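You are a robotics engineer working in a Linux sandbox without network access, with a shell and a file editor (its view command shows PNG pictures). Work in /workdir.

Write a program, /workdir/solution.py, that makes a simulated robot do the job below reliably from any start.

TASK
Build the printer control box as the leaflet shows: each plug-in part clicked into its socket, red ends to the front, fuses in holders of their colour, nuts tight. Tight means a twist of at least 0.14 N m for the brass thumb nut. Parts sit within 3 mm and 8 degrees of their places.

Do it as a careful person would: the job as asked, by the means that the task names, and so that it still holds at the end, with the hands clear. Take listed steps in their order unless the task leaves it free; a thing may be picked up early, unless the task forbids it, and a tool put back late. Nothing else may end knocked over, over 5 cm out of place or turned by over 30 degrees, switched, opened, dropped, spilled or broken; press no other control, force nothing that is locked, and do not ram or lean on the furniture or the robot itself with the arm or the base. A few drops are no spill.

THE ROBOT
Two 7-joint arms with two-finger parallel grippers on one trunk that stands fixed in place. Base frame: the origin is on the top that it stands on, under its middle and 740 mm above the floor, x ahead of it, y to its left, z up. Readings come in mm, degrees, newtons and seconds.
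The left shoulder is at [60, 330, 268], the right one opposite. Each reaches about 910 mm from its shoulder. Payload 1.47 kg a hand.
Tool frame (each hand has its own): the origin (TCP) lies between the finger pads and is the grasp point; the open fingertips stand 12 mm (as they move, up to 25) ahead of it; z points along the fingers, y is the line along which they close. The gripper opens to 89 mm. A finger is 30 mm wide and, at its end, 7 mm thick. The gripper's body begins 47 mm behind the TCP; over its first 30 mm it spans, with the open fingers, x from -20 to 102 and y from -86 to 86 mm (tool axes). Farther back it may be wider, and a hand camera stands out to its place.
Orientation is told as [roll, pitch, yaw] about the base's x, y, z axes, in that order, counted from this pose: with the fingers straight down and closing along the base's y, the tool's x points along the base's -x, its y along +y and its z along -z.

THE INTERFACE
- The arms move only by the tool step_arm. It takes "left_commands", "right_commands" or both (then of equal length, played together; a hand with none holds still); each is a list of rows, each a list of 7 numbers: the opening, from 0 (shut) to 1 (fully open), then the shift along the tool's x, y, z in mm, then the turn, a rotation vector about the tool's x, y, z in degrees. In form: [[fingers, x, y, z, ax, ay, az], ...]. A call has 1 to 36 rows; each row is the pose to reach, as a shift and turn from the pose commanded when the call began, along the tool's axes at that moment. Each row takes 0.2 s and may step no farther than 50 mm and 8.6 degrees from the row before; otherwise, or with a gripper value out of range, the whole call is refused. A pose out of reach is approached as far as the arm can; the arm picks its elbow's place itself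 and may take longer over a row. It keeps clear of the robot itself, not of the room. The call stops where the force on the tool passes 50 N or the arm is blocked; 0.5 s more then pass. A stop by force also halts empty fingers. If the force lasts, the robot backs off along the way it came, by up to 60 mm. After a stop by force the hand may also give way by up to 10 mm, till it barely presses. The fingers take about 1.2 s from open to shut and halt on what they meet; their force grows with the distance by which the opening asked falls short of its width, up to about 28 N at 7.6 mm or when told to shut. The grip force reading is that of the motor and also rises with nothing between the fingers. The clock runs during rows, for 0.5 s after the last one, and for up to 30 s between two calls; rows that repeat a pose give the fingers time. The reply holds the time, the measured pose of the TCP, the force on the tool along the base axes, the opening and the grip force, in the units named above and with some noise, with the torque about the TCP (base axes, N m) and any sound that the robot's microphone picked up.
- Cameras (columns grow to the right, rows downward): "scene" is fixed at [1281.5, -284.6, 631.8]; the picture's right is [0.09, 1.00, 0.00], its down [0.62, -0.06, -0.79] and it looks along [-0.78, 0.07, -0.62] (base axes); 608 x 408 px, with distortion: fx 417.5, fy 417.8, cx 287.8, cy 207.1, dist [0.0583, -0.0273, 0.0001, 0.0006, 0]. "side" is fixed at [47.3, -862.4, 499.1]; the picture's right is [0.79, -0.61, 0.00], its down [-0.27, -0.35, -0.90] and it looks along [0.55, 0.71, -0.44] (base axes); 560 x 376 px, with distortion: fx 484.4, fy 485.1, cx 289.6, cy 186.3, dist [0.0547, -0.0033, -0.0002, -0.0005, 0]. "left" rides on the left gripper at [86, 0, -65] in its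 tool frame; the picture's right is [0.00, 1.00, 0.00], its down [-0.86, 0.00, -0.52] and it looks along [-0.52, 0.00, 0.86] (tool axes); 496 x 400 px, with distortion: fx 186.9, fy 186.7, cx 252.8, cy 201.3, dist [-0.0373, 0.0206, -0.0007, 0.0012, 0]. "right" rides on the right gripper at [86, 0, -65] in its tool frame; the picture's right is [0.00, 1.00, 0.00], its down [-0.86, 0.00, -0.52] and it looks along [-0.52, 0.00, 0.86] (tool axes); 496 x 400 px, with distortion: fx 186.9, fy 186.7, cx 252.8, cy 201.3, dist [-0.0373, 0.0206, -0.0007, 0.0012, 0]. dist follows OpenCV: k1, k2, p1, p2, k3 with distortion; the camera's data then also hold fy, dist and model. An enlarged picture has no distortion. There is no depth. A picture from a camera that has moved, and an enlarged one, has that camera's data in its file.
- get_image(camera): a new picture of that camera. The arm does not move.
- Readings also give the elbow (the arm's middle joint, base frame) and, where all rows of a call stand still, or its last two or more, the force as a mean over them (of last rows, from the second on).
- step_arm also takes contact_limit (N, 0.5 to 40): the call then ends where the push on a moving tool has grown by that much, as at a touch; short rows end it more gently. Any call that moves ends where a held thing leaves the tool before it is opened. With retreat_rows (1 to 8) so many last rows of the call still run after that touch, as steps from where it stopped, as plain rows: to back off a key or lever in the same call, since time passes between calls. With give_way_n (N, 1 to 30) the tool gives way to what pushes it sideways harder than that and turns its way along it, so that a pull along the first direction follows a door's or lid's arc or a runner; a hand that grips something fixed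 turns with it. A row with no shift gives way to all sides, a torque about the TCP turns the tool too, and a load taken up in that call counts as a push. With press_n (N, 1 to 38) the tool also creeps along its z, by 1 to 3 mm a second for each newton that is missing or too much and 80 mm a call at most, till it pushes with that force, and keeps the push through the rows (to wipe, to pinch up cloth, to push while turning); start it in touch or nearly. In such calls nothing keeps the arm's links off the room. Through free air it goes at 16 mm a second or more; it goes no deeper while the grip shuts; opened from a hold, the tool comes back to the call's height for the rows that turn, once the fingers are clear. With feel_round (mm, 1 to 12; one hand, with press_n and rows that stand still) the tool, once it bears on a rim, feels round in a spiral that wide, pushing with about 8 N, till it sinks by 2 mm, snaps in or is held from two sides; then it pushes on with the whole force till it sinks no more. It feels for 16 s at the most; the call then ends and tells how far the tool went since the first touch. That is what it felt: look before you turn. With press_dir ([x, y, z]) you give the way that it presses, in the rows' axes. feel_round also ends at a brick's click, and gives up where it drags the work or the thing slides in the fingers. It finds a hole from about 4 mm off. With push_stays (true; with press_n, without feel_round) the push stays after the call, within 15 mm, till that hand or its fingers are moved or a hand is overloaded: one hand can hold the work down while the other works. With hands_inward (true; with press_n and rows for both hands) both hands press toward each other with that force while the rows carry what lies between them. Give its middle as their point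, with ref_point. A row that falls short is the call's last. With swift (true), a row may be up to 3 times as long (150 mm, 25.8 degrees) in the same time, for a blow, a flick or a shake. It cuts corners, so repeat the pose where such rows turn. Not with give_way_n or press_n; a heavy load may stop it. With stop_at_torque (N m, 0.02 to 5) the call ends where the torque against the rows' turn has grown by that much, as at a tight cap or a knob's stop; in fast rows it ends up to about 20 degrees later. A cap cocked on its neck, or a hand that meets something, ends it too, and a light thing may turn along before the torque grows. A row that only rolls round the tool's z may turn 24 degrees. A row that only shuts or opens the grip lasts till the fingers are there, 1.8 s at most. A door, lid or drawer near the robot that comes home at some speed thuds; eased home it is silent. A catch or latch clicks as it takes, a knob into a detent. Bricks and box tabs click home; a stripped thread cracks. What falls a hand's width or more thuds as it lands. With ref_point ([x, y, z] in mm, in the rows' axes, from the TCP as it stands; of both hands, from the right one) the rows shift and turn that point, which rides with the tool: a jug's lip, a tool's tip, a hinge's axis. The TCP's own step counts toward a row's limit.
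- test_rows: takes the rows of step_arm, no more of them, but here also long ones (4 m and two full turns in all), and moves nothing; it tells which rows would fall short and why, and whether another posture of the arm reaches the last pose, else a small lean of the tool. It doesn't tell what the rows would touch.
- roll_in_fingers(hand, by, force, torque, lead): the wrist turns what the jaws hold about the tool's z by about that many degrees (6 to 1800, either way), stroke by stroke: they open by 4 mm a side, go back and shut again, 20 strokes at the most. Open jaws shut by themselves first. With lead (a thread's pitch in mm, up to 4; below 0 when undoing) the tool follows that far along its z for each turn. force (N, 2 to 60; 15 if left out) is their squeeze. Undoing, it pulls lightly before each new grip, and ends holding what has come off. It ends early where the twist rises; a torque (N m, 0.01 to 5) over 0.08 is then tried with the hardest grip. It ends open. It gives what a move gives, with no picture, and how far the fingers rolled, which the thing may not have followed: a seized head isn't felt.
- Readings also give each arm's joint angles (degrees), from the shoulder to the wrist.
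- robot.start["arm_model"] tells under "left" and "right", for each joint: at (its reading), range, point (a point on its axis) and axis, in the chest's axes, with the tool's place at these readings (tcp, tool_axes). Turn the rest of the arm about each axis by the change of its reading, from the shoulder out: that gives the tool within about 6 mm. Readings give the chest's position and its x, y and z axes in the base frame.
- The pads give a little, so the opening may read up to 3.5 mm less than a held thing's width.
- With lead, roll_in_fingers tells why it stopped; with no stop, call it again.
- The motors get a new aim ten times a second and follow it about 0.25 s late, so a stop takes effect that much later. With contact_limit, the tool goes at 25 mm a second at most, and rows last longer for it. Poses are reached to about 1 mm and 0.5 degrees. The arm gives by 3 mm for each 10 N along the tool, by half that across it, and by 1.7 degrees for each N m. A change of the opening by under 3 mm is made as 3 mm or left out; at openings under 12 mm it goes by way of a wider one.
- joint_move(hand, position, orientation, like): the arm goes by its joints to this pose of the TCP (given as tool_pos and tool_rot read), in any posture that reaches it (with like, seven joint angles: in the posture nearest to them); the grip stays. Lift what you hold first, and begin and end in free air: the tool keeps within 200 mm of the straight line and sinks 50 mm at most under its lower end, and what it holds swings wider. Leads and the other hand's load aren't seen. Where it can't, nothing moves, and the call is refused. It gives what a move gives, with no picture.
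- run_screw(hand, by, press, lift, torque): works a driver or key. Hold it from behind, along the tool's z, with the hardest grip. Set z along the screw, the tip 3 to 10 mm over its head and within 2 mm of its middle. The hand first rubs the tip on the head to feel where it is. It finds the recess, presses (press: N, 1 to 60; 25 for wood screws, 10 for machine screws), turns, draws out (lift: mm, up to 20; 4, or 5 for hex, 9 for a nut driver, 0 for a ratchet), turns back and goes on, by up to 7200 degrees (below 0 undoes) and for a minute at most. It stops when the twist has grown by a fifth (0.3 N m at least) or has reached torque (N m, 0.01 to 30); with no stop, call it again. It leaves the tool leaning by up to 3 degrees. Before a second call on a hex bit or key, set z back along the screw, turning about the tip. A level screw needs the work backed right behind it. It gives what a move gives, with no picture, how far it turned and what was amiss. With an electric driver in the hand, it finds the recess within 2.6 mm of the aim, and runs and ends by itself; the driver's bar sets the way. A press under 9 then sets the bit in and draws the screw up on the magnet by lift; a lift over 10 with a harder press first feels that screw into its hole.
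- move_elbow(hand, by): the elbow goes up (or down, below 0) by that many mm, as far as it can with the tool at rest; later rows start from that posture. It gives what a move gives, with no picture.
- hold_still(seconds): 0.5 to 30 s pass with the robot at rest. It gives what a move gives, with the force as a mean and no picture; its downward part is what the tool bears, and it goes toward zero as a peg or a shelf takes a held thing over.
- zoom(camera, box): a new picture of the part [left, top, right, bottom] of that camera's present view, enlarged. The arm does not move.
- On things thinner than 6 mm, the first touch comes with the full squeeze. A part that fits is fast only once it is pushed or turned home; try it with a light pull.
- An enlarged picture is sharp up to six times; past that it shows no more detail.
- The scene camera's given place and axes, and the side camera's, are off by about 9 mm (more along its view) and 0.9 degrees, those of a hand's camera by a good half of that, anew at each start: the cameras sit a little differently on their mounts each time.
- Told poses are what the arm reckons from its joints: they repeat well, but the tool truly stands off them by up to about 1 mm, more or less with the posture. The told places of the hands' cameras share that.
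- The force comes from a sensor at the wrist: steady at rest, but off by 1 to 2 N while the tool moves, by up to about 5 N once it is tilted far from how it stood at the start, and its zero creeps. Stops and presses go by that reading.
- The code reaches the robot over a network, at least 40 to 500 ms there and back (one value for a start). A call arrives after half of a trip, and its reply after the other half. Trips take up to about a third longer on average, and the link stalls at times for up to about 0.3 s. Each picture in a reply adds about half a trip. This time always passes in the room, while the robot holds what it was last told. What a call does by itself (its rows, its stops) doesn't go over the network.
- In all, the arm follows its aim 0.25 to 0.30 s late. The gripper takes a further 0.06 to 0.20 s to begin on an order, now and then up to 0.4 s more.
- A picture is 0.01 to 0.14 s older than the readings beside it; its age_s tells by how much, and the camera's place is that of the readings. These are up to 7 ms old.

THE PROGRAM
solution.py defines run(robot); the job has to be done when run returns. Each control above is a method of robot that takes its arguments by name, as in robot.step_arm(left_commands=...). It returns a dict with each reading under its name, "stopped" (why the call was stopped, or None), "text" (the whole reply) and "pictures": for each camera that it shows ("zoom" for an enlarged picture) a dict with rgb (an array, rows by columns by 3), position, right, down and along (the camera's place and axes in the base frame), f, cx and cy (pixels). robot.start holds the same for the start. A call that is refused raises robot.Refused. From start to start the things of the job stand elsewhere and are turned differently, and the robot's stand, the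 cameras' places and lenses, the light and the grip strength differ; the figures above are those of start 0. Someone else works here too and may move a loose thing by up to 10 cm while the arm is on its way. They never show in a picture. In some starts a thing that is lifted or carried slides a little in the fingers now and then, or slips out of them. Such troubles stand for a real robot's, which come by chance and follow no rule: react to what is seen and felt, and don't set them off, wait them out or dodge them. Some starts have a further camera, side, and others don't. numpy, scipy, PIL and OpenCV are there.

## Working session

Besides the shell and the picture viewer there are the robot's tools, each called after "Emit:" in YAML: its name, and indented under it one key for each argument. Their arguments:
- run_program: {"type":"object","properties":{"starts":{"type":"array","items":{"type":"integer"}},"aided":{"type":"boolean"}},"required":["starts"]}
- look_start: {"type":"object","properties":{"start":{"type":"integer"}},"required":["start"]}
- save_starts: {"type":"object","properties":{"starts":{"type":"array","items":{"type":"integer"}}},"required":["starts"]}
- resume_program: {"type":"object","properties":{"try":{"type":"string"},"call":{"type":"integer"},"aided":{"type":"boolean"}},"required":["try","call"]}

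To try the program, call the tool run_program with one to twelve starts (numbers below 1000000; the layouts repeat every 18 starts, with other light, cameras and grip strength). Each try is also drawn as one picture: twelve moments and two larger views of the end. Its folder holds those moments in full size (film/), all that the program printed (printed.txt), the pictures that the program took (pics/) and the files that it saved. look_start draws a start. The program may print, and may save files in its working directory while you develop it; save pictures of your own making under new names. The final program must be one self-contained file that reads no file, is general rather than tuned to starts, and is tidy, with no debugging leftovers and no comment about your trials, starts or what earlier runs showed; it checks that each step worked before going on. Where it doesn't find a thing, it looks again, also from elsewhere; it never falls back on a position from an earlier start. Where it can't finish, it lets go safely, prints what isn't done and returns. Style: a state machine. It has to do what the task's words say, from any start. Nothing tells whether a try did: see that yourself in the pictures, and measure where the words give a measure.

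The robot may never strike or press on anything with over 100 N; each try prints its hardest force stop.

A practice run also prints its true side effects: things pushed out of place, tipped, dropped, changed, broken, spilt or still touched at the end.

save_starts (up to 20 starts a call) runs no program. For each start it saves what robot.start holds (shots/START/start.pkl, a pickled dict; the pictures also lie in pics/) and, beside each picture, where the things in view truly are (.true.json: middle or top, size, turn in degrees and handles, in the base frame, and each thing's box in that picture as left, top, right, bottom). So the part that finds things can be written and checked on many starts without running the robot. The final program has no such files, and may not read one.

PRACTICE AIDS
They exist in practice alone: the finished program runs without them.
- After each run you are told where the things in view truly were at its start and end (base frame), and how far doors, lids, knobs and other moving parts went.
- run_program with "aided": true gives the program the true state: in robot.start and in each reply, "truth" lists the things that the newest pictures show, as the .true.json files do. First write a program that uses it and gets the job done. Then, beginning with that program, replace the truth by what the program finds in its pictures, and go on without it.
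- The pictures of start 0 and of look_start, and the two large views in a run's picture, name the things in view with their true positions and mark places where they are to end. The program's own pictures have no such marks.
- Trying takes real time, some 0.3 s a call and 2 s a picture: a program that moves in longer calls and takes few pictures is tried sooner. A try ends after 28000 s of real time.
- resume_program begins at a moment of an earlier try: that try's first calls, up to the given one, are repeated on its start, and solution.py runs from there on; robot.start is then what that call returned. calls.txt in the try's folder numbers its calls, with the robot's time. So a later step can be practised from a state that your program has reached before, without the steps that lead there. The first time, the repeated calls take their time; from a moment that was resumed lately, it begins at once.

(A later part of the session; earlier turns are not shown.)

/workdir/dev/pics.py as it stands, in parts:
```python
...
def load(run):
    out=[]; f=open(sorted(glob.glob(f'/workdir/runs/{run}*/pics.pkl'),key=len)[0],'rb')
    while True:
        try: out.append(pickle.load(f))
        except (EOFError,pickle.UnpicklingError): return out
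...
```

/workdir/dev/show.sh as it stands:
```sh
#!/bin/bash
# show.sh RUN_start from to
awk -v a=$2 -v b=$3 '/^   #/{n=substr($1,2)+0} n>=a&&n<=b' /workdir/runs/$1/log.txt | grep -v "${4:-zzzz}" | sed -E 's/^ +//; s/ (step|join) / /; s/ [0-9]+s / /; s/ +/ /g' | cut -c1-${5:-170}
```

Emit:
run_program:
  starts: [0,1,2,3,4,5]
  aided: true

```text
start 0: the program ran to its end; ended at 2428 s after 1134 calls; force stops 0; side effects: none; picture: runs/022_start0/film.png
truly, at the start (base frame, mm): green mainboard middle [332.0, -96.0, 31.0], turned -2.0 degrees; cable grommet middle [464.0, -117.0, 23.0], turned 2.0 degrees; cable grommet middle [496.0, -316.0, 23.0], turned 134.0 degrees; control box lid middle [782.0, -116.0, 33.0], turned -2.0 degrees; stepper driver middle [198.0, -90.0, 19.0], turned 69.0 degrees; stepper driver middle [262.0, -249.0, 19.0], turned 11.0 degrees; stepper driver middle [260.0, -345.0, 7.0], turned 137.0 degrees; stepper driver middle [562.0, -306.0, 19.0], turned 90.0 degrees; stepper driver middle [390.0, -199.0, 23.0], turned -2.0 degrees; terminal block middle [175.0, -200.0, 18.0], turned -14.0 degrees; terminal block middle [353.0, -320.0, 18.0], turned -44.0 degrees; terminal block middle [360.0, -201.0, 18.0], turned 61.0 degrees; red fuse middle [665.0, -281.0, 22.0], turned -2.0 degrees; yellow fuse middle [715.0, -283.0, 22.0], turned -2.0 degrees; wifi module middle [748.0, -332.0, 21.0], turned 45.0 degrees; blue relay middle [914.0, -277.0, 9.0], turned -97.0 degrees
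truly, at the end (base frame, mm): green mainboard middle [532.0, -210.0, 33.0], turned -2.0 degrees; cable grommet middle [443.0, -219.0, 47.0], turned -2.0 degrees; cable grommet middle [621.0, -202.0, 47.0], turned 178.0 degrees; control box lid middle [532.0, -211.0, 49.0], turned -2.0 degrees; stepper driver middle [487.0, -181.0, 35.0], turned -2.0 degrees; stepper driver middle [556.0, -184.0, 35.0], turned -2.0 degrees; stepper driver middle [510.0, -182.0, 35.0], turned -2.0 degrees; stepper driver middle [579.0, -185.0, 35.0], turned -2.0 degrees; stepper driver middle [533.0, -183.0, 35.0], turned -2.0 degrees; terminal block middle [535.0, -243.0, 34.0], turned -2.0 degrees; terminal block middle [511.0, -242.0, 34.0], turned -3.0 degrees; terminal block middle [487.0, -241.0, 34.0], turned -2.0 degrees; red fuse middle [560.0, -242.0, 34.0], turned -2.0 degrees; yellow fuse middle [579.0, -243.0, 34.0], turned -2.0 degrees; wifi module middle [486.0, -211.0, 33.0], turned -2.0 degrees; blue relay middle [576.0, -215.0, 35.0], turned 178.0 degrees

start 1: the program ran to its end; ended at 2178 s after 1250 calls; force stops 0; side effects: none; picture: runs/022_start1/film.png
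truly, at the start (base frame, mm): green mainboard middle [346.0, -116.0, 31.0], turned -9.0 degrees; cable grommet middle [500.0, -79.0, 23.0], turned 46.0 degrees; cable grommet middle [478.0, -157.0, 23.0], turned -45.0 degrees; control box lid middle [790.0, -185.0, 33.0], turned -9.0 degrees; stepper driver middle [206.0, -291.0, 19.0], turned 141.0 degrees; stepper driver middle [176.0, -181.0, 19.0], turned -94.0 degrees; stepper driver middle [129.0, -215.0, 7.0], turned 81.0 degrees; stepper driver middle [346.0, -217.0, 23.0], turned -9.0 degrees; stepper driver middle [408.0, -234.0, 19.0], turned -31.0 degrees; terminal block middle [204.0, -96.0, 18.0], turned -16.0 degrees; terminal block middle [414.0, -340.0, 18.0], turned -105.0 degrees; terminal block middle [339.0, -316.0, 18.0], turned 163.0 degrees; red fuse middle [577.0, -340.0, 15.0], turned 42.0 degrees; yellow fuse middle [705.0, -344.0, 22.0], turned -9.0 degrees; wifi module middle [856.0, -474.0, 9.0], turned 56.0 degrees; blue relay middle [808.0, -411.0, 19.0], turned -71.0 degrees
truly, at the end (base frame, mm): green mainboard middle [531.0, -250.0, 33.0], turned -9.0 degrees; cable grommet middle [500.0, -79.0, 23.0], turned 46.0 degrees; cable grommet middle [478.0, -157.0, 23.0], turned -45.0 degrees; control box lid middle [790.0, -185.0, 33.0], turned -9.0 degrees; stepper driver middle [513.0, -220.0, 35.0], turned -9.0 degrees; stepper driver middle [558.0, -227.0, 35.0], turned -9.0 degrees; stepper driver middle [535.0, -224.0, 35.0], turned -8.0 degrees; stepper driver middle [581.0, -231.0, 35.0], turned -9.0 degrees; stepper driver middle [490.0, -217.0, 35.0], turned -9.0 degrees; terminal block middle [507.0, -280.0, 34.0], turned -9.0 degrees; terminal block middle [484.0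, -276.0, 34.0], turned -9.0 degrees; terminal block middle [531.0, -284.0, 34.0], turned -9.0 degrees; red fuse middle [516.0, -361.0, 15.0], turned 9.0 degrees; yellow fuse middle [574.0, -288.0, 34.0], turned -8.0 degrees; wifi module middle [485.0, -246.0, 33.0], turned -8.0 degrees; blue relay middle [574.0, -260.0, 35.0], turned 171.0 degrees

start 2: the program did not end by itself; ended at 28074 s after 18308 calls; force stops 0; side effects: cb driver1 is still touched; picture: runs/022_start2/film.png
truly, at the start (base frame, mm): green mainboard middle [737.0, 224.0, 27.0], turned -169.0 degrees; cable grommet middle [606.0, 214.0, 19.0], turned 3.0 degrees; cable grommet middle [614.0, 120.0, 2.0], turned -8.0 degrees; control box lid middle [295.0, 138.0, 30.0], turned -169.0 degrees; stepper driver middle [888.0, 353.0, 10.0], turned 16.0 degrees; stepper driver middle [739.0, 323.0, 16.0], turned 126.0 degrees; stepper driver middle [717.0, 438.0, 16.0], turned 42.0 degrees; stepper driver middle [687.0, 336.0, 16.0], turned -117.0 degrees; stepper driver middle [570.0, 380.0, 16.0], turned 86.0 degrees; terminal block middle [848.0, 452.0, 14.0], turned -174.0 degrees; terminal block middle [649.0, 428.0, 14.0], turned 68.0 degrees; terminal block middle [504.0, 380.0, 14.0], turned 144.0 degrees; red fuse middle [371.0, 326.0, 18.0], turned -169.0 degrees; yellow fuse middle [322.0, 316.0, 18.0], turned -169.0 degrees; wifi module middle [177.0, 346.0, 17.0], turned 123.0 degrees; blue relay middle [183.0, 209.0, 16.0], turned -142.0 degrees
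truly, at the end (base frame, mm): green mainboard middle [516.0, 289.0, 29.0], turned -169.0 degrees; cable grommet middle [606.0, 214.0, 19.0], turned 3.0 degrees; cable grommet middle [614.0, 120.0, 2.0], turned -8.0 degrees; control box lid middle [296.0, 138.0, 30.0], turned -169.0 degrees; stepper driver middle [665.0, 357.0, 44.0], turned 99.0 degrees; stepper driver middle [521.0, 263.0, 31.0], turned -169.0 degrees; stepper driver middle [566.0, 271.0, 31.0], turned -169.0 degrees; stepper driver middle [498.0, 258.0, 31.0], turned -169.0 degrees; stepper driver middle [543.0, 267.0, 31.0], turned -169.0 degrees; terminal block middle [849.0, 455.0, 14.0], turned -174.0 degrees; terminal block middle [652.0, 427.0, 14.0], turned 68.0 degrees; terminal block middle [506.0, 382.0, 14.0], turned 144.0 degrees; red fuse middle [372.0, 326.0, 18.0], turned -169.0 degrees; yellow fuse middle [323.0, 317.0, 18.0], turned -169.0 degrees; wifi module middle [177.0, 347.0, 17.0], turned 123.0 degrees; blue relay middle [184.0, 209.0, 16.0], turned -142.0 degrees

start 3: the program ran to its end; ended at 3572 s after 1897 calls; force stops 0; side effects: none; picture: runs/022_start3/film.png
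truly, at the start (base frame, mm): green mainboard middle [360.0, -85.0, 26.0], turned 0.0 degrees; cable grommet middle [504.0, -46.0, 18.0], turned 130.0 degrees; cable grommet middle [521.0, -291.0, 18.0], turned 18.0 degrees; control box lid middle [810.0, -87.0, 29.0], turned 0.0 degrees; stepper driver middle [184.0, -207.0, 5.0], turned 173.0 degrees; stepper driver middle [199.0, -268.0, 15.0], turned 47.0 degrees; stepper driver middle [226.0, -89.0, 15.0], turned 165.0 degrees; stepper driver middle [440.0, -226.0, 15.0], turned 75.0 degrees; stepper driver middle [421.0, -186.0, 18.0], turned 0.0 degrees; terminal block middle [270.0, -220.0, 13.0], turned -163.0 degrees; terminal block middle [682.0, -308.0, 13.0], turned -44.0 degrees; terminal block middle [408.0, -282.0, 13.0], turned -137.0 degrees; red fuse middle [649.0, -271.0, 10.0], turned 46.0 degrees; yellow fuse middle [749.0, -257.0, 17.0], turned 0.0 degrees; wifi module middle [914.0, -186.0, 16.0], turned 153.0 degrees; blue relay middle [886.0, -338.0, 5.0], turned 73.0 degrees
truly, at the end (base frame, mm): green mainboard middle [563.0, -191.0, 28.0], turned 0.0 degrees; cable grommet middle [504.0, -46.0, 18.0], turned 130.0 degrees; cable grommet middle [521.0, -291.0, 18.0], turned 18.0 degrees; control box lid middle [810.0, -87.0, 29.0], turned 0.0 degrees; stepper driver middle [609.0, -164.0, 30.0], turned 0.0 degrees; stepper driver middle [586.0, -164.0, 30.0], turned 0.0 degrees; stepper driver middle [540.0, -164.0, 30.0], turned 0.0 degrees; stepper driver middle [517.0, -164.0, 30.0], turned 0.0 degrees; stepper driver middle [563.0, -164.0, 30.0], turned 0.0 degrees; terminal block middle [520.0, -224.0, 30.0], turned 0.0 degrees; terminal block middle [544.0, -224.0,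 30.0], turned 0.0 degrees; terminal block middle [568.0, -224.0, 30.0], turned 0.0 degrees; red fuse middle [593.0, -222.0, 35.0], turned -180.0 degrees; yellow fuse middle [612.0, -222.0, 29.0], turned 0.0 degrees; wifi module middle [517.0, -193.0, 28.0], turned 0.0 degrees; blue relay middle [607.0, -194.0, 30.0], turned 0.0 degrees

start 4: the program ran to its end; ended at 2582 s after 1257 calls; force stops 0; side effects: none; picture: runs/022_start4/film.png
truly, at the start (base frame, mm): green mainboard middle [349.0, -110.0, 30.0], turned -5.0 degrees; cable grommet middle [518.0, -80.0, 22.0], turned 123.0 degrees; cable grommet middle [552.0, -347.0, 22.0], turned 175.0 degrees; control box lid middle [850.0, -104.0, 32.0], turned -101.0 degrees; stepper driver middle [265.0, -303.0, 18.0], turned -54.0 degrees; stepper driver middle [239.0, -251.0, 18.0], turned -110.0 degrees; stepper driver middle [245.0, -361.0, 6.0], turned 156.0 degrees; stepper driver middle [420.0, -293.0, 18.0], turned -154.0 degrees; stepper driver middle [376.0, -254.0, 18.0], turned -122.0 degrees; terminal block middle [164.0, -232.0, 5.0], turned 163.0 degrees; terminal block middle [341.0, -280.0, 21.0], turned -5.0 degrees; terminal block middle [466.0, -304.0, 17.0], turned 49.0 degrees; red fuse middle [675.0, -306.0, 21.0], turned -5.0 degrees; yellow fuse middle [725.0, -310.0, 21.0], turned -5.0 degrees; wifi module middle [900.0, -255.0, 20.0], turned -80.0 degrees; blue relay middle [850.0, -243.0, 18.0], turned -35.0 degrees
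truly, at the end (base frame, mm): green mainboard middle [545.0, -231.0, 32.0], turned -4.0 degrees; cable grommet middle [456.0, -236.0, 46.0], turned 176.0 degrees; cable grommet middle [634.0, -226.0, 46.0], turned 176.0 degrees; control box lid middle [545.0, -230.0, 48.0], turned 175.0 degrees; stepper driver middle [593.0, -208.0, 34.0], turned -4.0 degrees; stepper driver middle [501.0, -201.0, 34.0], turned -4.0 degrees; stepper driver middle [524.0, -202.0, 34.0], turned -4.0 degrees; stepper driver middle [570.0, -206.0, 34.0], turned -4.0 degrees; terminal block middle [548.0, -264.0, 33.0], turned -5.0 degrees; terminal block middle [524.0, -263.0, 33.0], turned -4.0 degrees; terminal block middle [500.0, -261.0, 33.0], turned -5.0 degrees; red fuse middle [572.0, -264.0, 33.0], turned -4.0 degrees; yellow fuse middle [591.0, -266.0, 34.0], turned 175.0 degrees; wifi module middle [499.0, -230.0, 32.0], turned -5.0 degrees; blue relay middle [589.0, -237.0, 34.0], turned 176.0 degrees; case fan middle [545.0, -230.0, 70.0], turned -5.0 degrees

start 5: the program ran to its end; ended at 1112 s after 748 calls; force stops 0; side effects: none; picture: runs/022_start5/film.png
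truly, at the start (base frame, mm): green mainboard middle [713.0, 66.0, 28.0], turned 177.0 degrees; cable grommet middle [453.0, 25.0, 20.0], turned 126.0 degrees; cable grommet middle [435.0, 298.0, 20.0], turned -156.0 degrees; control box lid middle [263.0, 91.0, 31.0], turned 177.0 degrees; stepper driver middle [856.0, 234.0, 17.0], turned 101.0 degrees; stepper driver middle [745.0, 278.0, 17.0], turned 16.0 degrees; stepper driver middle [878.0, 156.0, 16.0], turned -31.0 degrees; stepper driver middle [629.0, 204.0, 17.0], turned -177.0 degrees; stepper driver middle [678.0, 207.0, 17.0], turned 53.0 degrees; terminal block middle [841.0, 145.0, 15.0], turned 90.0 degrees; terminal block middle [639.0, 303.0, 15.0], turned -51.0 degrees; terminal block middle [669.0, 239.0, 20.0], turned 177.0 degrees; red fuse middle [383.0, 254.0, 19.0], turned 177.0 degrees; yellow fuse middle [333.0, 257.0, 19.0], turned 177.0 degrees; wifi module middle [185.0, 230.0, 18.0], turned -99.0 degrees; blue relay middle [249.0, 226.0, 17.0], turned -90.0 degrees
truly, at the end (base frame, mm): green mainboard middle [513.0, 183.0, 30.0], turned 177.0 degrees; cable grommet middle [453.0, 25.0, 20.0], turned 126.0 degrees; cable grommet middle [435.0, 298.0, 20.0], turned -156.0 degrees; control box lid middle [263.0, 91.0, 31.0], turned 177.0 degrees; stepper driver middle [511.0, 156.0, 32.0], turned 177.0 degrees; stepper driver middle [465.0, 158.0, 32.0], turned 177.0 degrees; stepper driver middle [488.0, 157.0, 32.0], turned 177.0 degrees; stepper driver middle [534.0, 155.0, 32.0], turned 177.0 degrees; stepper driver middle [557.0, 153.0, 32.0], turned 177.0 degrees; terminal block middle [841.0, 145.0, 15.0], turned 90.0 degrees; terminal block middle [639.0, 303.0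, 15.0], turned -51.0 degrees; terminal block middle [669.0, 239.0, 20.0], turned 177.0 degrees; red fuse middle [383.0, 254.0, 19.0], turned 177.0 degrees; yellow fuse middle [333.0, 257.0, 19.0], turned 177.0 degrees; wifi module middle [185.0, 230.0, 18.0], turned -99.0 degrees; blue relay middle [249.0, 226.0, 17.0], turned -90.0 degrees
```

```bash
cd /workdir; cat > dev/sum.sh <<'E'
#!/bin/bash
# sum.sh RUN : short digest: setbacks with call numbers
for d in /workdir/runs/$1*; do echo "## $(basename $d)"; awk '/^   #/{n=$1} /^[^ =]/{print n, $0} /REFUSED/{print n, substr($0,1,60)}' $d/log.txt | head -${3:-22} | cut -c1-${2:-110}; done
E
dev/sum.sh 022; du -sh runs/022*; df -h . | tail -1
```

```text
## 022_start0
#467    REFUSED joint_move was refused: it found no way there; no
#583 terminal 1: the part is not seen under the hand
#603    REFUSED joint_move was refused: it found no way there; no
#664    REFUSED joint_move was refused: it found no way there; no
#715 terminal 3: the part is not where it was seen
#757    REFUSED joint_move was refused: it found no way there; no
#1130 The control box is built.
#1130 END 2428.2 cpu 91.877708804
## 022_start1
#129    REFUSED joint_move was refused: it found no way there; no
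#275 driver 2: the part does not find its way in
#420 driver 3: the part does not find its way in
#686    REFUSED joint_move was refused: it found no way there; no
#796    REFUSED joint_move was refused: it found no way there; no
#1064    REFUSED joint_move was refused: it found no way there; no
#1065    REFUSED joint_move was refused: it found no way there; no
#1065 red fuse: joint_move was refused: it found no way there; nothing moved
#1078    REFUSED joint_move was refused: it found no way there; no
#1079    REFUSED joint_move was refused: it found no way there; no
#1079 red fuse: joint_move was refused: it found no way there; nothing moved
#1092    REFUSED joint_move was refused: it found no way there; no
#1093    REFUSED joint_move was refused: it found no way there; no
#1093 red fuse: joint_move was refused: it found no way there; nothing moved
#1107    REFUSED joint_move was refused: it found no way there; no
#1108    REFUSED joint_move was refused: it found no way there; no
#1108 red fuse: joint_move was refused: it found no way there; nothing moved
#1121    REFUSED joint_move was refused: it found no way there; no
#1122    REFUSED joint_move was refused: it found no way there; no
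#1122 red fuse: joint_move was refused: it found no way there; nothing moved
#1135    REFUSED joint_move was refused: it found no way there; no
#1136    REFUSED joint_move was refused: it found no way there; no
## 022_start2
#129    REFUSED joint_move was refused: it found no way there; no
#379 driver 5: the fingers did not shut on the part as planned
#9428 driver 5: the part is not seen under the hand
## 022_start3
#805 driver 5: the part is not seen under the hand
#1029    REFUSED joint_move was refused: it found no way there; no
#1215    REFUSED joint_move was refused: it found no way there; no
#1446 red fuse: the part is not seen on its seat
#1463 red fuse: the fingers did not shut on the part as planned
#1517 red fuse: the part is not seen on its seat
#1534 red fuse: the fingers did not shut on the part as planned
#1577 red fuse: the part is not seen on its seat
#1600 red fuse: the fingers did not shut on the part as planned
#1652 red fuse: the part does not find its way in
#1757 red fuse: the part is not seen on its seat
#1774 red fuse: the fingers did not shut on the part as planned
#1826 red fuse: the part does not find its way in
#1876 red fuse: the part is not seen on its seat
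#1893 red fuse: the fingers did not shut on the part as planned
#1895 Not done: red fuse, grommet 1, grommet 2, lid, nut 1, nut 2, fan, guard.
#1895 END 3571.7 cpu 197.697369611
## 022_start4
#125    REFUSED joint_move was refused: it found no way there; no
#127    REFUSED joint_move was refused: it found no way there; no
#186    REFUSED joint_move was refused: it found no way there; no
#289 driver 3: the part has slipped out of the fingers
#354 driver 4: the part is not where it was seen
#380    REFUSED joint_move was refused: it found no way there; no
#466    REFUSED joint_move was refused: it found no way there; no
#652    REFUSED joint_move was refused: it found no way there; no
#850 yellow fuse: the part is not seen on its seat
#897 yellow fuse: the part is not seen on its seat
#1137 nut 2: the part is not seen under the hand
#1251 The control box is built.
#1251 END 2581.3 cpu 98.212113233
## 022_start5
#273 driver 2: the part does not find its way in
#294 driver 2: the fingers did not shut on the part as planned
#598    REFUSED joint_move was refused: it found no way there; no
#599    REFUSED joint_move was refused: it found no way there; no
#600    REFUSED joint_move was refused: it found no way there; no
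#600 relay: joint_move was refused: it found no way there; nothing moved
#608    REFUSED joint_move was refused: it found no way there; no
#609    REFUSED joint_move was refused: it found no way there; no
#610    REFUSED joint_move was refused: it found no way there; no
#610 relay: joint_move was refused: it found no way there; nothing moved
#618    REFUSED joint_move was refused: it found no way there; no
#619    REFUSED joint_move was refused: it found no way there; no
#620    REFUSED joint_move was refused: it found no way there; no
#620 relay: joint_move was refused: it found no way there; nothing moved
#628    REFUSED joint_move was refused: it found no way there; no
#629    REFUSED joint_move was refused: it found no way there; no
#630    REFUSED joint_move was refused: it found no way there; no
#630 relay: joint_move was refused: it found no way there; nothing moved
#638    REFUSED joint_move was refused: it found no way there; no
#639    REFUSED joint_move was refused: it found no way there; no
#640    REFUSED joint_move was refused: it found no way there; no
#640 relay: joint_move was refused: it found no way there; nothing moved
225M	runs/022_start0
224M	runs/022_start1
3.7G	runs/022_start2
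377M	runs/022_start3
253M	runs/022_start4
144M	runs/022_start5
/dev/vda        252G   11G   71G  14% /
```

View /workdir/runs/022_start0/film.png

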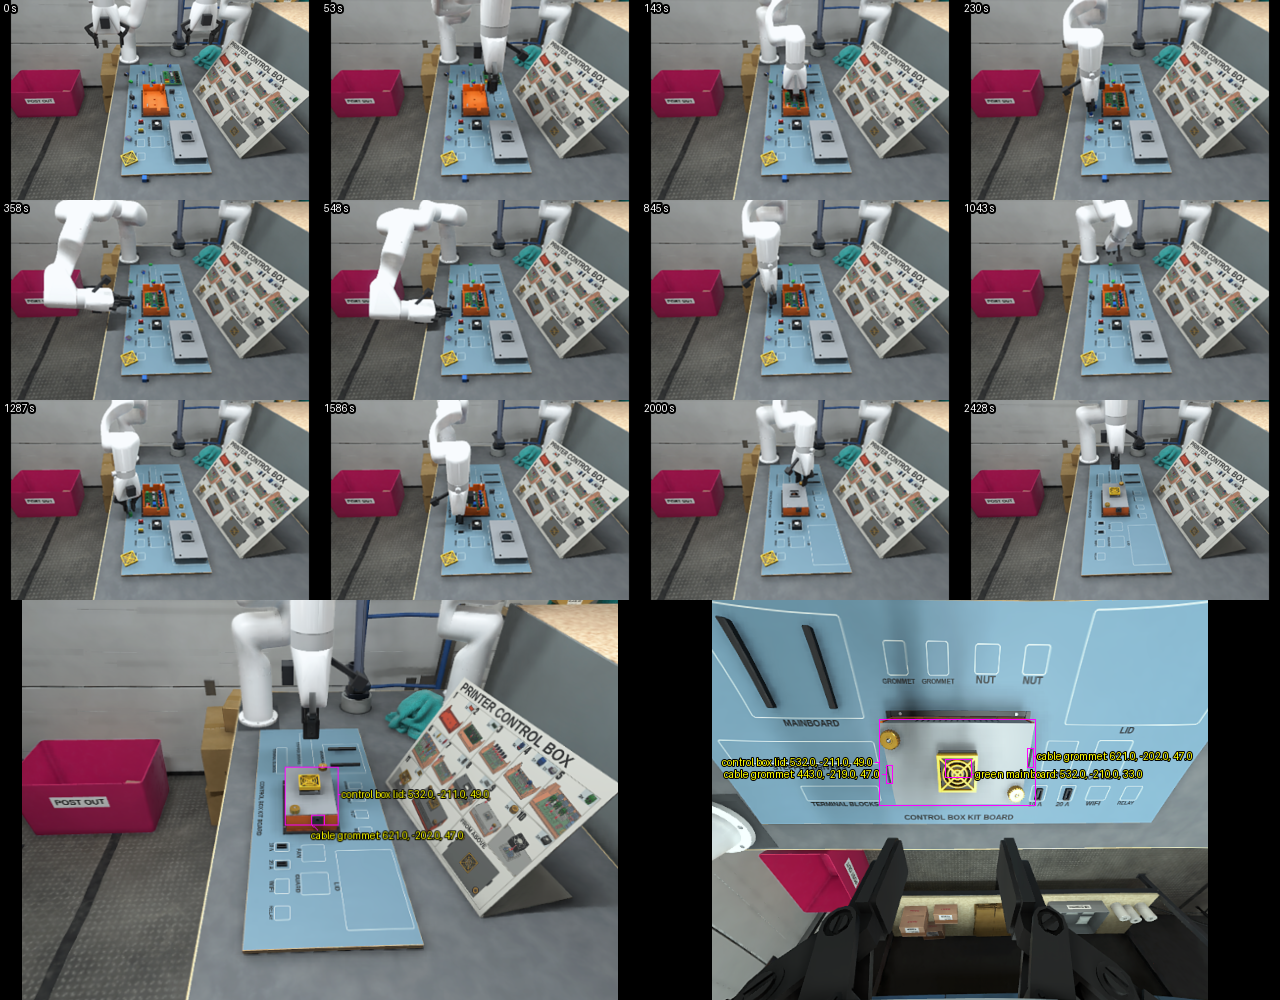

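```bash
cd /workdir; stat -c '%y %n' runs/022*/log.txt solution.py; grep -E "plan|inspect" runs/022_start2/log.txt | sed -n 18,40p; dev/show.sh 022_start2 355 420 'swing_to|pic|travel'
```

```text
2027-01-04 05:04:16.474534760 +0000 runs/022_start0/log.txt
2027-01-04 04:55:01.662514482 +0000 runs/022_start1/log.txt
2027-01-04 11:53:00.631431098 +0000 runs/022_start2/log.txt
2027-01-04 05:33:33.421343948 +0000 runs/022_start3/log.txt
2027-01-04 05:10:40.077262226 +0000 runs/022_start4/log.txt
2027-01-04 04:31:21.532132646 +0000 runs/022_start5/log.txt
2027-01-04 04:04:01.086762885 +0000 solution.py
  plan w13 open23 19/75 c11.5 -> (-158.6 -38.9 -0.0) t0 y-91
  inspect 0.78 (-160.5 -38.1 -0.9) t3 y-90 err(0.4 -0.8 -0.9) tt0
  plan w13 open23 3/0 c1.5 -> driver 4
  inspect 0.73 (-383.2 16.4 -2.9) t67 y-175 err(-0.0 -0.2 -0.5) tt67
  plan w13 open29 40/40 c16.9 -> (-162.7 -28.7 7.5) t90 y-14
driver 5: the fingers did not shut on the part as planned
  inspect 0.79 (-384.7 24.0 -2.6) t74 y178 err(0.9 -0.5 -0.4) tt74
  plan w22 open32 52/5 c6.6 -> (-169.7 -38.7 10.3) t90 y-91
  inspect 0.72 (-165.9 -38.7 12.7) t104 y-93 err(0.9 0.4 0.5) tt106
  plan w13 open23 9/5 c3.0 -> (-169.7 -38.7 10.3) t90 y-91
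  inspect 0.85 (-166.7 -39.2 12.8) t107 y89 err(-0.2 0.2 -0.6) tt106
  plan w13 open23 12/5 c3.3 -> (-169.7 -38.7 10.9) t90 y89
  inspect 0.69 (-166.2 -38.3 13.1) t107 y90 err(0.2 0.5 -0.2) tt106
  plan w13 open23 12/5 c3.3 -> (-169.7 -38.7 10.9) t90 y89
  inspect 0.89 (-165.8 -38.3 13.9) t107 y-91 err(0.7 0.2 1.2) tt106
  plan w13 open23 12/5 c3.2 -> (-169.7 -38.7 10.3) t90 y-91
  inspect 0.94 (-166.7 -38.8 12.4) t106 y-91 err(-0.0 0.7 -0.2) tt106
  plan w13 open23 11/5 c3.3 -> (-169.7 -38.7 10.3) t90 y-91
  inspect 0.98 (-166.8 -39.3 12.8) t106 y-91 err(0.9 0.1 0.2) tt106
  plan w13 open23 11/5 c3.2 -> (-169.7 -38.7 10.3) t90 y-91
  inspect 0.95 (-167.0 -39.0 12.3) t106 y-90 err(0.7 0.4 -0.3) tt106
  plan w13 open23 11/5 c3.3 -> (-169.7 -38.7 10.3) t90 y-91
  inspect 0.97 (-167.2 -39.0 12.8) t106 y-91 err(0.5 0.3 0.1) tt106
#355 seat/rise (34.1 25.2 80.3) F(-0.5 0.5 -0.1) w22.9 
#356 push_home/set_opening (33.6 25.4 80.6) F(-0.4 0.1 0.1) w0.0 
#357 push_home/approach c3.5 (25.8 26.2 68.9) F(0.1 0.1 0.0) w0.0 
#358 push_home/approach c3.5 (25.1 25.9 62.6) F(-0.1 0.1 0.3) w0.0 
#359 push_home/approach c3.5 (24.5 26.5 59.0) F(-0.2 0.1 0.6) w0.0 TOUCH5
#360 push/press g1.5 p22.1 (23.5 27.3 58.7) F(-1.0 0.5 20.3) w0.0 
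#361 push/press g1.5 p30.1 (24.1 26.8 57.4) F(-2.0 0.2 30.2) w0.0 heard: snap
#362 push/press g1.5 p1.1 (29.7 25.0 58.0) F(0.8 -0.9 2.7) w0.0 
#363 push_home/rise (30.2 24.6 89.1) F(0.2 -0.3 0.4) w0.0 
#364 verify/set_opening (30.0 24.7 89.2) F(0.1 -0.3 0.6) w43.7 
pic 107 refind
refind True 1.09 d(0.0 -0.0 0.4)(0.0 -0.3 0.2) (24.1 26.2 12.4) t0 y0 err(0.3 0.2 0.3) tt0
== driver 5 call 365 t 548 cpu 53
#366 travel/swing_to (-365.7 11.1 97.7) F(-0.8 0.6 0.6) w43.7 
#367 go_to_any/set_opening (-365.8 11.1 97.3) F(-1.0 0.9 0.6) w88.7 
pic 108 close_views
#369 swing_to/swing_to (-344.4 -19.8 62.2) F(-0.4 -0.2 0.8) w88.7 
#370 swing_to/swing_to (-361.5 -19.5 101.6) F(-0.4 0.4 1.1) w88.7 
pic 109 close_views
inspect 0.73 (-383.2 16.4 -2.9) t67 y-175 err(-0.0 -0.2 -0.5) tt67
plan w13 open29 40/40 c16.9 -> (-162.7 -28.7 7.5) t90 y-14
#372 reach/set_opening (-361.3 -19.4 101.3) F(-0.2 0.3 1.1) w28.5 
#373 travel/swing_to (-366.9 -2.0 61.7) F(-0.6 0.5 1.0) w28.5 
pic 110 refind
refind True 0.91 d(-0.4 -0.4 0.1)(-0.0 -0.0 -0.0) (-382.7 16.6 -2.9) t67 y-175 err(0.5 0.0 -0.5) tt67
#375 grip/approach c3.5 (-365.8 -2.2 39.7) F(-0.3 0.5 0.8) w28.5 
#376 grip/approach c3.5 (-366.4 -2.4 32.5) F(-0.5 0.4 1.2) w28.5 
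#377 grip/approach c3.5 (-366.4 -2.2 30.0) F(-0.3 0.5 0.9) w28.5 
#378 grip/set_opening (-366.7 -2.5 30.1) F(-0.9 0.9 2.3) w0.0 
#379 let_go/set_opening (-366.4 -1.4 29.9) F(-0.5 0.7 0.5) w12.1 
driver 5: the fingers did not shut on the part as planned
#380 recover/rise (-365.9 -1.8 61.3) F(-0.4 0.5 0.8) w12.1 
== driver 5 call 380 t 578 cpu 55
#381 travel/swing_to (-366.5 15.4 98.3) F(-0.8 0.7 -0.1) w12.1 
#382 go_to_any/set_opening (-366.6 15.6 98.3) F(-1.0 0.8 -0.1) w88.7 
pic 111 close_views
#384 travel/swing_to (-367.9 -1.7 97.5) F(-0.6 0.1 0.5) w88.7 
pic 112 close_views
inspect 0.79 (-384.7 24.0 -2.6) t74 y178 err(0.9 -0.5 -0.4) tt74
plan w22 open32 52/5 c6.6 -> (-169.7 -38.7 10.3) t90 y-91
#386 reach/set_opening (-367.9 -1.7 98.2) F(-0.5 0.2 0.6) w31.9 
#387 travel/swing_to (-357.5 28.5 82.7) F(-1.0 1.0 0.5) w31.9 
#388 reach/travel (-375.8 32.3 58.2) F(-0.4 1.1 1.9) w31.9 
pic 113 refind
refind True 0.89 d(0.3 -0.0 -0.8)(0.3 -0.2 0.0) (-385.1 24.8 -2.6) t74 y178 err(0.6 0.2 -0.4) tt74
#390 grip/approach c3.5 (-374.1 29.5 39.4) F(-1.0 1.0 0.6) w31.9 
#391 grip/approach c3.5 (-372.9 25.9 25.9) F(-0.9 1.1 0.5) w31.9 
#392 grip/approach c3.5 (-372.5 24.5 21.7) F(-0.7 1.1 0.4) w31.9 
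#393 grip/set_opening (-372.6 24.4 21.8) F(-0.7 1.1 0.9) w22.0 
#394 grip/lift (-373.2 26.1 28.6) F(-0.9 1.0 0.3) w22.0 
#395 lift/rise (-375.6 34.7 58.5) F(-0.9 0.7 0.5) w22.0 
pic 114 study_hold
study_hold 0.59 d(tool)(-0.9 0.5 -0.0)(0.0 0.6 -0.0) w22.0 err(1.0 0.5 -1.8) tt74
#397 carry/travel (-360.1 30.3 79.7) F(-1.3 1.5 -0.7) w22.0 
#398 travel/swing_to (-158.3 -51.8 83.9) F(0.3 -0.5 0.3) w22.0 
#399 carry/travel (-158.6 -51.0 57.9) F(-0.2 -0.2 0.5) w22.0 
pic 115 study_hold
study_hold 0.54 d(tool)(-0.1 -0.1 -0.0)(0.0 1.2 -0.0) w22.0 err(-0.2 1.1 -0.4) tt90
#401 set_down/approach c2.5 (-158.5 -51.9 35.2) F(0.0 0.1 0.6) w22.0 
#402 set_down/approach c2.5 (-158.6 -52.0 32.3) F(0.0 -0.2 0.8) w22.0 TOUCH5
#403 let_go/set_opening (-158.6 -52.0 32.2) F(-0.2 -0.2 0.4) w31.9 
#404 set_down/rise (-159.1 -52.5 64.4) F(0.0 -0.3 0.4) w31.9 
#405 travel/swing_to (-161.0 -40.0 72.0) F(-0.1 0.1 0.5) w31.9 
#406 go_to_any/set_opening (-160.9 -40.2 71.8) F(-0.1 0.0 0.4) w88.7 
pic 116 close_views
#408 travel/swing_to (-160.4 -36.8 71.7) F(-0.2 0.2 0.3) w88.7 
pic 117 close_views
inspect 0.72 (-165.9 -38.7 12.7) t104 y-93 err(0.9 0.4 0.5) tt106
plan w13 open23 9/5 c3.0 -> (-169.7 -38.7 10.3) t90 y-91
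#410 reach/set_opening (-160.4 -36.8 71.8) F(-0.1 0.3 0.4) w22.9 
#411 travel/swing_to (-135.4 -40.8 61.3) F(-0.3 0.3 0.7) w22.9 
pic 118 refind
refind True 0.49 d(0.1 0.1 -0.2)(0.0 1.6 0.4) (-166.1 -38.8 12.7) t104 y-95 err(0.7 0.0 0.5) tt106
#413 grip/approach c3.5 (-136.4 -41.4 52.2) F(-0.2 0.3 0.5) w22.9 
#414 grip/approach c3.5 (-135.8 -41.4 31.7) F(-0.2 0.3 0.7) w22.9 
#415 grip/approach c3.5 (-136.0 -41.3 29.9) F(-0.2 0.1 0.8) w22.9 
#416 grip/set_opening (-136.0 -41.3 29.8) F(0.0 0.1 0.7) w12.7 
#417 grip/lift (-135.8 -41.6 35.5) F(-0.3 0.2 0.2) w12.7 
#418 lift/rise (-136.2 -41.5 67.7) F(-0.2 0.0 0.1) w12.7 
pic 119 study_hold
study_hold 0.46 d(tool)(0.0 0.3 0.2)(0.0 1.2 -0.0) w12.7 err(0.3 0.3 -0.2) tt106
#420 travel/swing_to (-144.6 -39.6 59.2) F(0.2 -0.4 0.4) w12.7 
pic 120 study_hold
study_hold 0.45 d(tool)(0.0 -0.0 0.0)(0.0 0.2 -0.0) w12.7 err(0.9 0.0 0.0) tt91
```

```bash
cd /workdir && python3 - <<'E'
import pickle
# shrink start2 pics
f=open('runs/022_start2/pics.pkl','rb'); out=[]
for i in range(130): out.append(pickle.load(f))
f.close()
with open('runs/022_start2/pics.pkl','wb') as g:
    for o in out: pickle.dump(o,g)
E
head -900 runs/022_start2/log.txt > /tmp/l && mv /tmp/l runs/022_start2/log.txt; ls runs/022_start2 runs/022_start0; ls runs/022_start2/pics | wc -l; ls runs/022_start2/pics | tail -n +300 | (cd runs/022_start2/pics; xargs rm)
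for s in 0 1 2 3 4 5; do echo "## $s"; awk '/^==/{printf "\n%s%s:", substr($2,1,3), ($3~/^[0-9]$/?$3:"")} /^  insert/{printf " %s%s",substr($2,1,1),$4} /push\/press.*heard/{match($0,/ p[0-9]+/); printf " snap%s",substr($0,RSTART+2,RLENGTH-2)} /insert\/.*heard/{printf " insnap"}' runs/022_start$s/log.txt | tr '\n' ' ' | cut -c1-900; echo; done; grep -h REFUSED runs/022*/log.txt | sed 's/.*moved //' | sed -E 's/\.[0-9]*//g; s/ +/ /g' | awk '!s[$0]++' | head -40
```

```text
runs/022_start0:
calls.txt
film
film.png
log.txt
pics
pics.pkl
printed.txt
snap
solution.py

runs/022_start2:
calls.txt
film
film.png
log.txt
pics
pics.pkl
printed.txt
snap
solution.py
8772
## 0
 mai: T5 dri1: T5 snap22 dri2: T5 snap20 dri3: T5 snap29 dri4: T5 snap19 dri5: T5 snap29 rel: T5 snap21 wif: T5 snap19 ter1: ter1: T5 snap21 ter2: T5 snap19 ter3: ter3: T5 snap19 yel: T7 snap20 red: insnap T9 gro1: T5 gro2: T5 lid: T5 nut1: T5 nut2: T5 fan: T5 snap30 gua: T5 snap20 Non:

## 1
 mai: T5 dri1: T5 snap29 dri2: F8 F8 F9 T5 snap19 dri3: F8 F8 F8 T5 snap20 dri4: T5 snap30 dri5: T5 snap20 rel: T5 snap30 wif: T5 snap20 ter1: T5 snap22 ter2: T5 snap31 ter3: T5 snap30 yel: insnap T9 red: red: red: red: red: red: red: red: red: red: red: red:

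## 2
 mai: T5 dri1: T5 snap21 dri2: T5 snap21 dri3: T5 snap19 dri4: T5 snap30 dri5: dri5:

## 3
 mai: T5 dri1: T5 snap28 dri2: T5 snap18 dri3: T5 snap18 dri4: T5 snap28 dri5: dri5: T5 snap18 rel: T5 snap36 wif: T6 snap19 ter1: T5 snap18 ter2: T5 snap18 ter3: T5 snap19 yel: T6 snap19 red: T5 T9 red: red: F8 T9 red: red: T9 red: red: F8 F8 F9 T5 T9 red: red: F8 F9 F9 T8 red:

## 4
 mai: T5 dri1: T6 snap20 dri2: T5 snap19 dri3: dri3: T5 snap19 dri4: dri4: T5 snap29 dri5: T5 snap20 rel: T5 snap30 wif: T6 snap30 ter1: T5 snap22 ter2: T5 snap20 ter3: T5 snap20 yel: T9 yel: T9 yel: T7 snap1 red: T9 snap1 gro1: T5 gro2: T6 lid: T5 nut1: T5 nut2: nut2: T5 fan: T6 snap30 gua: T5 snap22 Non:

## 5
 mai: T5 dri1: T5 snap20 dri2: F8 F8 F8 dri2: T5 snap20 dri3: T5 snap30 dri4: T5 snap22 dri5: T5 snap10 rel: rel: rel: rel: rel: rel: rel: rel: rel: rel: rel: rel:

[ -2 4 0 158 -7 -27 3] [-12 0 -1 152 21 18 23]
[ 14 -4 0 143 13 54 34] [ -25 52 -0 82 62 97 -139]
[ 11 -31 -23 177 31 19 93] [ -21 69 0 51 46 107 -137]
[ -4 -5 9 139 -159 -26 -40] [ -10 8 7 125 -105 3 -64]
[ -28 15 0 135 70 59 -146] [-16 47 1 79 18 97 20]
[ 1 -4 -6 150 27 16 130] [ -27 62 0 60 51 107 -135]
[ 24 -0 -10 146 145 -18 59] [ -2 28 -5 111 100 39 -40]
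[-80 31 76 156 17 -28 -27] [-100 44 107 170 26 -59 -51]
[-91 36 91 163 20 -43 -37] [-100 44 107 170 26 -59 -51]
[-80 33 76 156 18 -29 -39 ] [-99 46 106 170 26 -61 -54]
[-90 37 90 163 20 -44 -43] [-99 46 106 170 26 -61 -54]
[-79 31 75 157 17 -28 -27 ] [-100 44 107 171 26 -60 -51]
[-90 35 91 164 19 -43 -36] [-100 44 107 171 26 -60 -51]
[-80 32 75 156 17 -28 -37] [-99 45 106 170 26 -61 -53]
[-90 36 90 164 19 -44 -42] [-99 45 106 170 26 -61 -53]
[-78 33 74 156 17 -29 -29] [-98 46 105 170 26 -62 -54]
[-88 37 89 163 20 -44 -39] [-98 46 105 170 26 -62 -54]
[-80 34 75 156 17 -29 -39] [-99 46 106 171 27 -62 -54]
[-89 37 90 163 20 -44 -43] [-99 46 106 171 27 -62 -54]
[-80 31 76 157 17 -28 -27] [-100 44 107 170 26 -60 -52]
[-90 36 90 164 20 -43 -37] [-100 44 107 170 26 -60 -52]
[-80 32 75 156 16 -29 -38 ] [-98 46 105 170 26 -61 -54]
[-89 37 89 164 19 -45 -42] [-98 46 105 170 26 -61 -54]
[-80 31 76 156 17 -28 -27] [-100 44 107 170 26 -60 -52]
[-90 36 91 164 20 -43 -37] [-100 44 107 170 26 -60 -52]
[-80 31 75 156 17 -28 -37] [-99 45 106 170 26 -61 -53]
[-90 36 90 163 19 -43 -42] [-99 45 106 170 26 -61 -53]
[-80 31 76 156 18 -27 -28] [-100 44 107 171 26 -60 -51]
[-91 35 91 164 20 -42 -37] [-100 44 107 171 26 -60 -51]
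[-79 33 74 157 16 -29 -37] [-98 46 105 170 26 -62 -54]
[-89 37 90 163 20 -44 -43] [-98 46 105 170 26 -62 -54]
[ 15 9 -5 118 25 48 93] [ -30 45 -0 84 66 96 -133]
[ 15 -19 6 166 31 16 132] [ -22 50 0 84 54 98 -141]
[ -9 26 -0 114 87 40 -128 ] [ -0 -5 -1 152 55 50 46]
[ 38 -2 2 168 24 -41 -7] [ 15 2 -0 149 46 -3 33]
[ 23 1 -8 148 49 -3 30] [ -9 5 -3 130 68 35 74]
[ -1 -21 8 167 31 17 132] [ -26 61 -0 65 55 108 -137]
[ -1 -18 -1 169 78 33 50] [ -23 39 -0 101 57 72 -139]
[ 6 -22 4 165 35 28 101 ] [ -26 61 -0 65 55 108 -137]
[ -2 13 -1 120 14 64 27] [ -26 52 -0 78 58 95 -137]
```

```bash
cd /workdir && dev/show.sh 022_start1 225 262 'swing_to|travel|set_opening' 140; echo; dev/show.sh 022_start1 370 398 '#' 140;  echo; dev/show.sh 022_start5 222 296 '#' 140
```

```text
#225 go_to_any/set_opening (-9.8 -106.6 72.2) F(0.3 -0.5 -0.1) w88.8 
pic 80 close_views
#227 travel/swing_to (-6.7 -109.1 72.2) F(0.3 -0.5 -0.2) w88.8 
pic 81 close_views
inspect 0.65 (-9.9 -108.6 -0.4) t1 y129 err(-0.3 0.6 0.5) tt0
plan w13 open23 1/0 c1.6 -> driver 2
#229 reach/set_opening (-6.7 -109.0 72.0) F(0.2 -0.4 -0.3) w22.8 
#230 travel/swing_to (-13.0 -103.4 69.4) F(0.1 -0.5 -0.3) w22.8 
pic 82 refind
refind True 0.63 d(0.1 -0.4 0.0)(0.0 0.0 0.0) (-9.6 -108.3 -0.4) t1 y129 err(-0.1 0.9 0.5) tt0
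#232 grip/approach c3.5 (-13.2 -103.3 48.8) F(0.1 -0.4 -0.3) w22.8 
#233 grip/approach c3.5 (-13.4 -102.9 40.1) F(0.1 -0.2 -0.2) w22.8 
#234 grip/approach c3.5 (-13.4 -102.9 37.6) F(0.1 -0.3 -0.2) w22.8 
#235 grip/set_opening (-13.4 -102.9 37.5) F(0.1 -0.4 -0.1) w13.2 
#236 grip/lift (-13.6 -103.0 43.7) F(0.2 -0.5 -0.3) w13.2 
#237 lift/rise (-12.8 -102.3 74.9) F(0.2 -0.2 -0.4) w12.7 
pic 83 study_hold
study_hold 0.33 d(tool)(-0.7 -0.2 -0.0)(-0.0 0.3 0.0) w12.7 err(0.9 0.7 0.9) tt0
#239 carry/travel (-13.0 -102.8 100.9) F(-0.2 -0.3 -0.1) w12.7 
#240 travel/swing_to (-15.7 26.4 99.9) F(0.1 -0.4 -0.2) w12.7 
#241 carry/travel (-16.3 26.7 68.4) F(0.5 -0.3 -0.3) w12.7 
pic 84 study_hold
study_hold 0.54 d(tool)(-0.2 -0.1 -0.0)(-0.0 -1.1 0.0) w12.7 err(-0.2 -0.5 0.8) tt0
pic 85 refind_host
refind_host 0.63 d(-0.5 -0.1 0.1)(-0.0 -0.0 0.1) (-0.5 -0.2 10.5) t0 y0 err(0.5 0.2 1.3) tt0
#244 insert/approach c3.5 (-16.8 26.7 61.8) F(0.0 -0.3 -0.4) w12.7 
#245 insert/approach c3.5 (-17.6 26.2 58.4) F(0.3 -0.3 -0.3) w12.7 
#246 insert/approach c3.5 (-17.5 26.3 54.6) F(0.3 -0.4 0.1) w12.7 TOUCH6
#247 insert/press p2.7 (-17.6 27.0 54.3) F(-0.2 0.6 2.9) w12.7 
#248 insert/press g1.5 p8.7 (-17.1 27.0 54.3) F(-1.1 -0.7 8.2) w12.7 
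#249 insert/press p3.7 (-18.3 26.5 54.3) F(0.7 0.7 4.5) w12.7 
#250 insert/press g1.5 p13.7 (-17.9 26.4 54.1) F(-0.2 -0.5 12.4) w12.7 
insert False calls 8 off(-0.7 -0.1 4.0)
#251 insert/press g1.5 p1 (-18.3 26.3 54.3) F(0.1 0.6 3.0) w12.7 
#252 _run_code/insert (-18.2 25.7 67.3) F(0.3 -0.2 -0.3) w12.7 
pic 86 study_hold
study_hold 0.50 d(tool)(-0.2 0.0 -0.0)(0.0 -0.4 -0.0) w12.7 err(0.1 -0.1 0.4) tt1
pic 87 refind_host
refind_host 0.62 d(-0.4 -0.4 0.1)(-0.0 -0.0 -0.1) (-0.9 -0.7 10.6) t0 y0 err(-0.0 0.8 1.4) tt0
#255 insert/approach c3.5 (-16.9 25.1 61.6) F(0.2 -0.3 -0.6) w12.7 
#256 insert/approach c3.5 (-17.8 26.1 57.7) F(0.1 -0.3 -0.6) w12.7 
#257 insert/approach c3.5 (-17.6 25.9 54.4) F(0.4 -0.4 -0.1) w12.7 TOUCH5
#258 insert/press p2.7 (-18.3 25.9 53.9) F(-0.5 -0.1 3.0) w12.7 
#259 insert/press g1.5 p8.7 (-17.1 26.1 54.2) F(-0.9 -0.5 8.1) w12.7 
#260 insert/press p3.7 (-18.1 26.3 54.2) F(-1.2 0.0 5.5) w12.7 
#261 insert/press g1.5 p13.7 (-17.3 26.3 54.0) F(0.2 -0.7 12.1) w13.2 
insert False calls 8 off(0.3 -0.3 3.7)
#262 insert/press g1.5 p1 (-18.4 25.4 54.0) F(0.9 -0.4 0.4) w13.2 

pic 109 close_views
pic 110 close_views
inspect 0.79 (-8.8 -108.6 0.5) t1 y68 err(1.0 0.1 1.3) tt0
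plan w13 open23 1/0 c1.5 -> driver 3
pic 111 refind
refind True 0.85 d(-0.4 -0.2 0.0)(-0.0 -0.0 -0.1) (-8.7 -109.0 0.5) t1 y68 err(1.0 -0.3 1.3) tt0
pic 112 study_hold
study_hold 0.59 d(tool)(0.1 -0.3 -0.0)(-0.0 0.1 0.0) w13.2 err(0.5 0.0 0.9) tt1
pic 113 study_hold
study_hold 0.63 d(tool)(-0.0 -0.1 -0.0)(-0.0 -0.1 0.0) w13.2 err(-0.7 0.0 1.4) tt1
pic 114 refind_host
refind_host 0.62 d(-0.6 -0.3 0.1)(-0.0 -0.0 0.0) (-1.0 -1.0 10.5) t0 y0 err(-0.1 0.4 1.4) tt0
insert False calls 8 off(-0.6 -0.2 5.0)
pic 115 study_hold
study_hold 0.63 d(tool)(-0.3 0.0 -0.0)(0.0 -0.4 -0.0) w12.7 err(-0.6 0.2 1.2) tt1
pic 116 refind_host
refind_host 0.62 d(0.0 0.5 0.0)(-0.0 -0.0 -0.1) (-0.9 -0.5 10.5) t0 y0 err(0.1 -0.1 1.4) tt0

pic 81 close_views
pic 82 close_views
inspect 0.70 (-29.0 -109.3 0.5) t0 y64 err(0.9 -0.4 0.5) tt0
plan w13 open23 0/0 c1.4 -> driver 2
pic 83 refind
refind True 0.64 d(0.0 0.2 -0.0)(0.0 -0.1 -0.1) (-29.2 -109.2 0.4) t0 y64 err(0.7 -0.3 0.5) tt0
pic 84 study_hold
study_hold 0.41 d(tool)(1.0 0.6 -0.0)(0.0 -0.2 0.0) w13.3 err(-0.3 0.3 0.5) tt0
pic 85 study_hold
study_hold 0.55 d(tool)(-0.0 0.0 -0.0)(-0.0 -0.3 0.0) w13.3 err(0.1 0.4 0.1) tt0
pic 86 refind_host
refind_host 0.55 d(0.6 -0.9 0.1)(-0.0 -0.0 -0.0) (1.2 -0.8 10.2) t0 y0 err(0.4 0.4 0.2) tt0
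insert False calls 8 off(0.1 -0.5 5.5)
pic 87 study_hold
study_hold 0.57 d(tool)(-0.0 0.0 -0.0)(-0.0 0.0 -0.0) w12.9 err(-0.2 0.1 0.3) tt0
pic 88 refind_host
refind_host 0.56 d(-0.0 0.4 0.1)(-0.0 -0.0 -0.1) (1.1 -0.5 10.3) t0 y0 err(0.4 -0.2 0.3) tt0
insert False calls 8 off(0.2 -0.8 5.0)
pic 89 study_hold
study_hold 0.57 d(tool)(-0.1 -0.0 -0.0)(-0.0 -0.1 -0.0) w12.9 err(-0.2 0.1 0.1) tt1
pic 90 refind_host
refind_host 0.54 d(0.4 -0.2 0.1)(-0.0 -0.0 -0.0) (1.5 -0.6 10.4) t0 y-0 err(0.7 0.6 0.4) tt0
insert False calls 8 off(0.5 -0.3 5.1)
pic 91 study_hold
study_hold 0.56 d(tool)(-0.1 0.0 -0.0)(-0.0 -0.3 0.0) w12.9 err(0.2 0.1 0.6) tt0
driver 2: the part does not find its way in
pic 92 study_hold
study_hold 0.55 d(tool)(0.0 -0.0 -0.0)(-0.0 0.1 -0.0) w12.9 err(-0.4 -0.2 0.3) tt1
pic 93 close_views
pic 94 close_views
inspect 0.71 (-58.4 130.3 -0.3) t3 y165 err(0.5 -0.0 -0.3) tt0
plan w13 open23 3/0 c7.2 -> driver 2
pic 95 refind
refind True 0.64 d(-0.1 -0.5 0.0)(0.1 -0.2 -1.5) (-58.2 130.7 -0.3) t3 y163 err(0.7 0.4 -0.3) tt0
driver 2: the fingers did not shut on the part as planned
== driver 2 call 295 t 458 cpu 49
```

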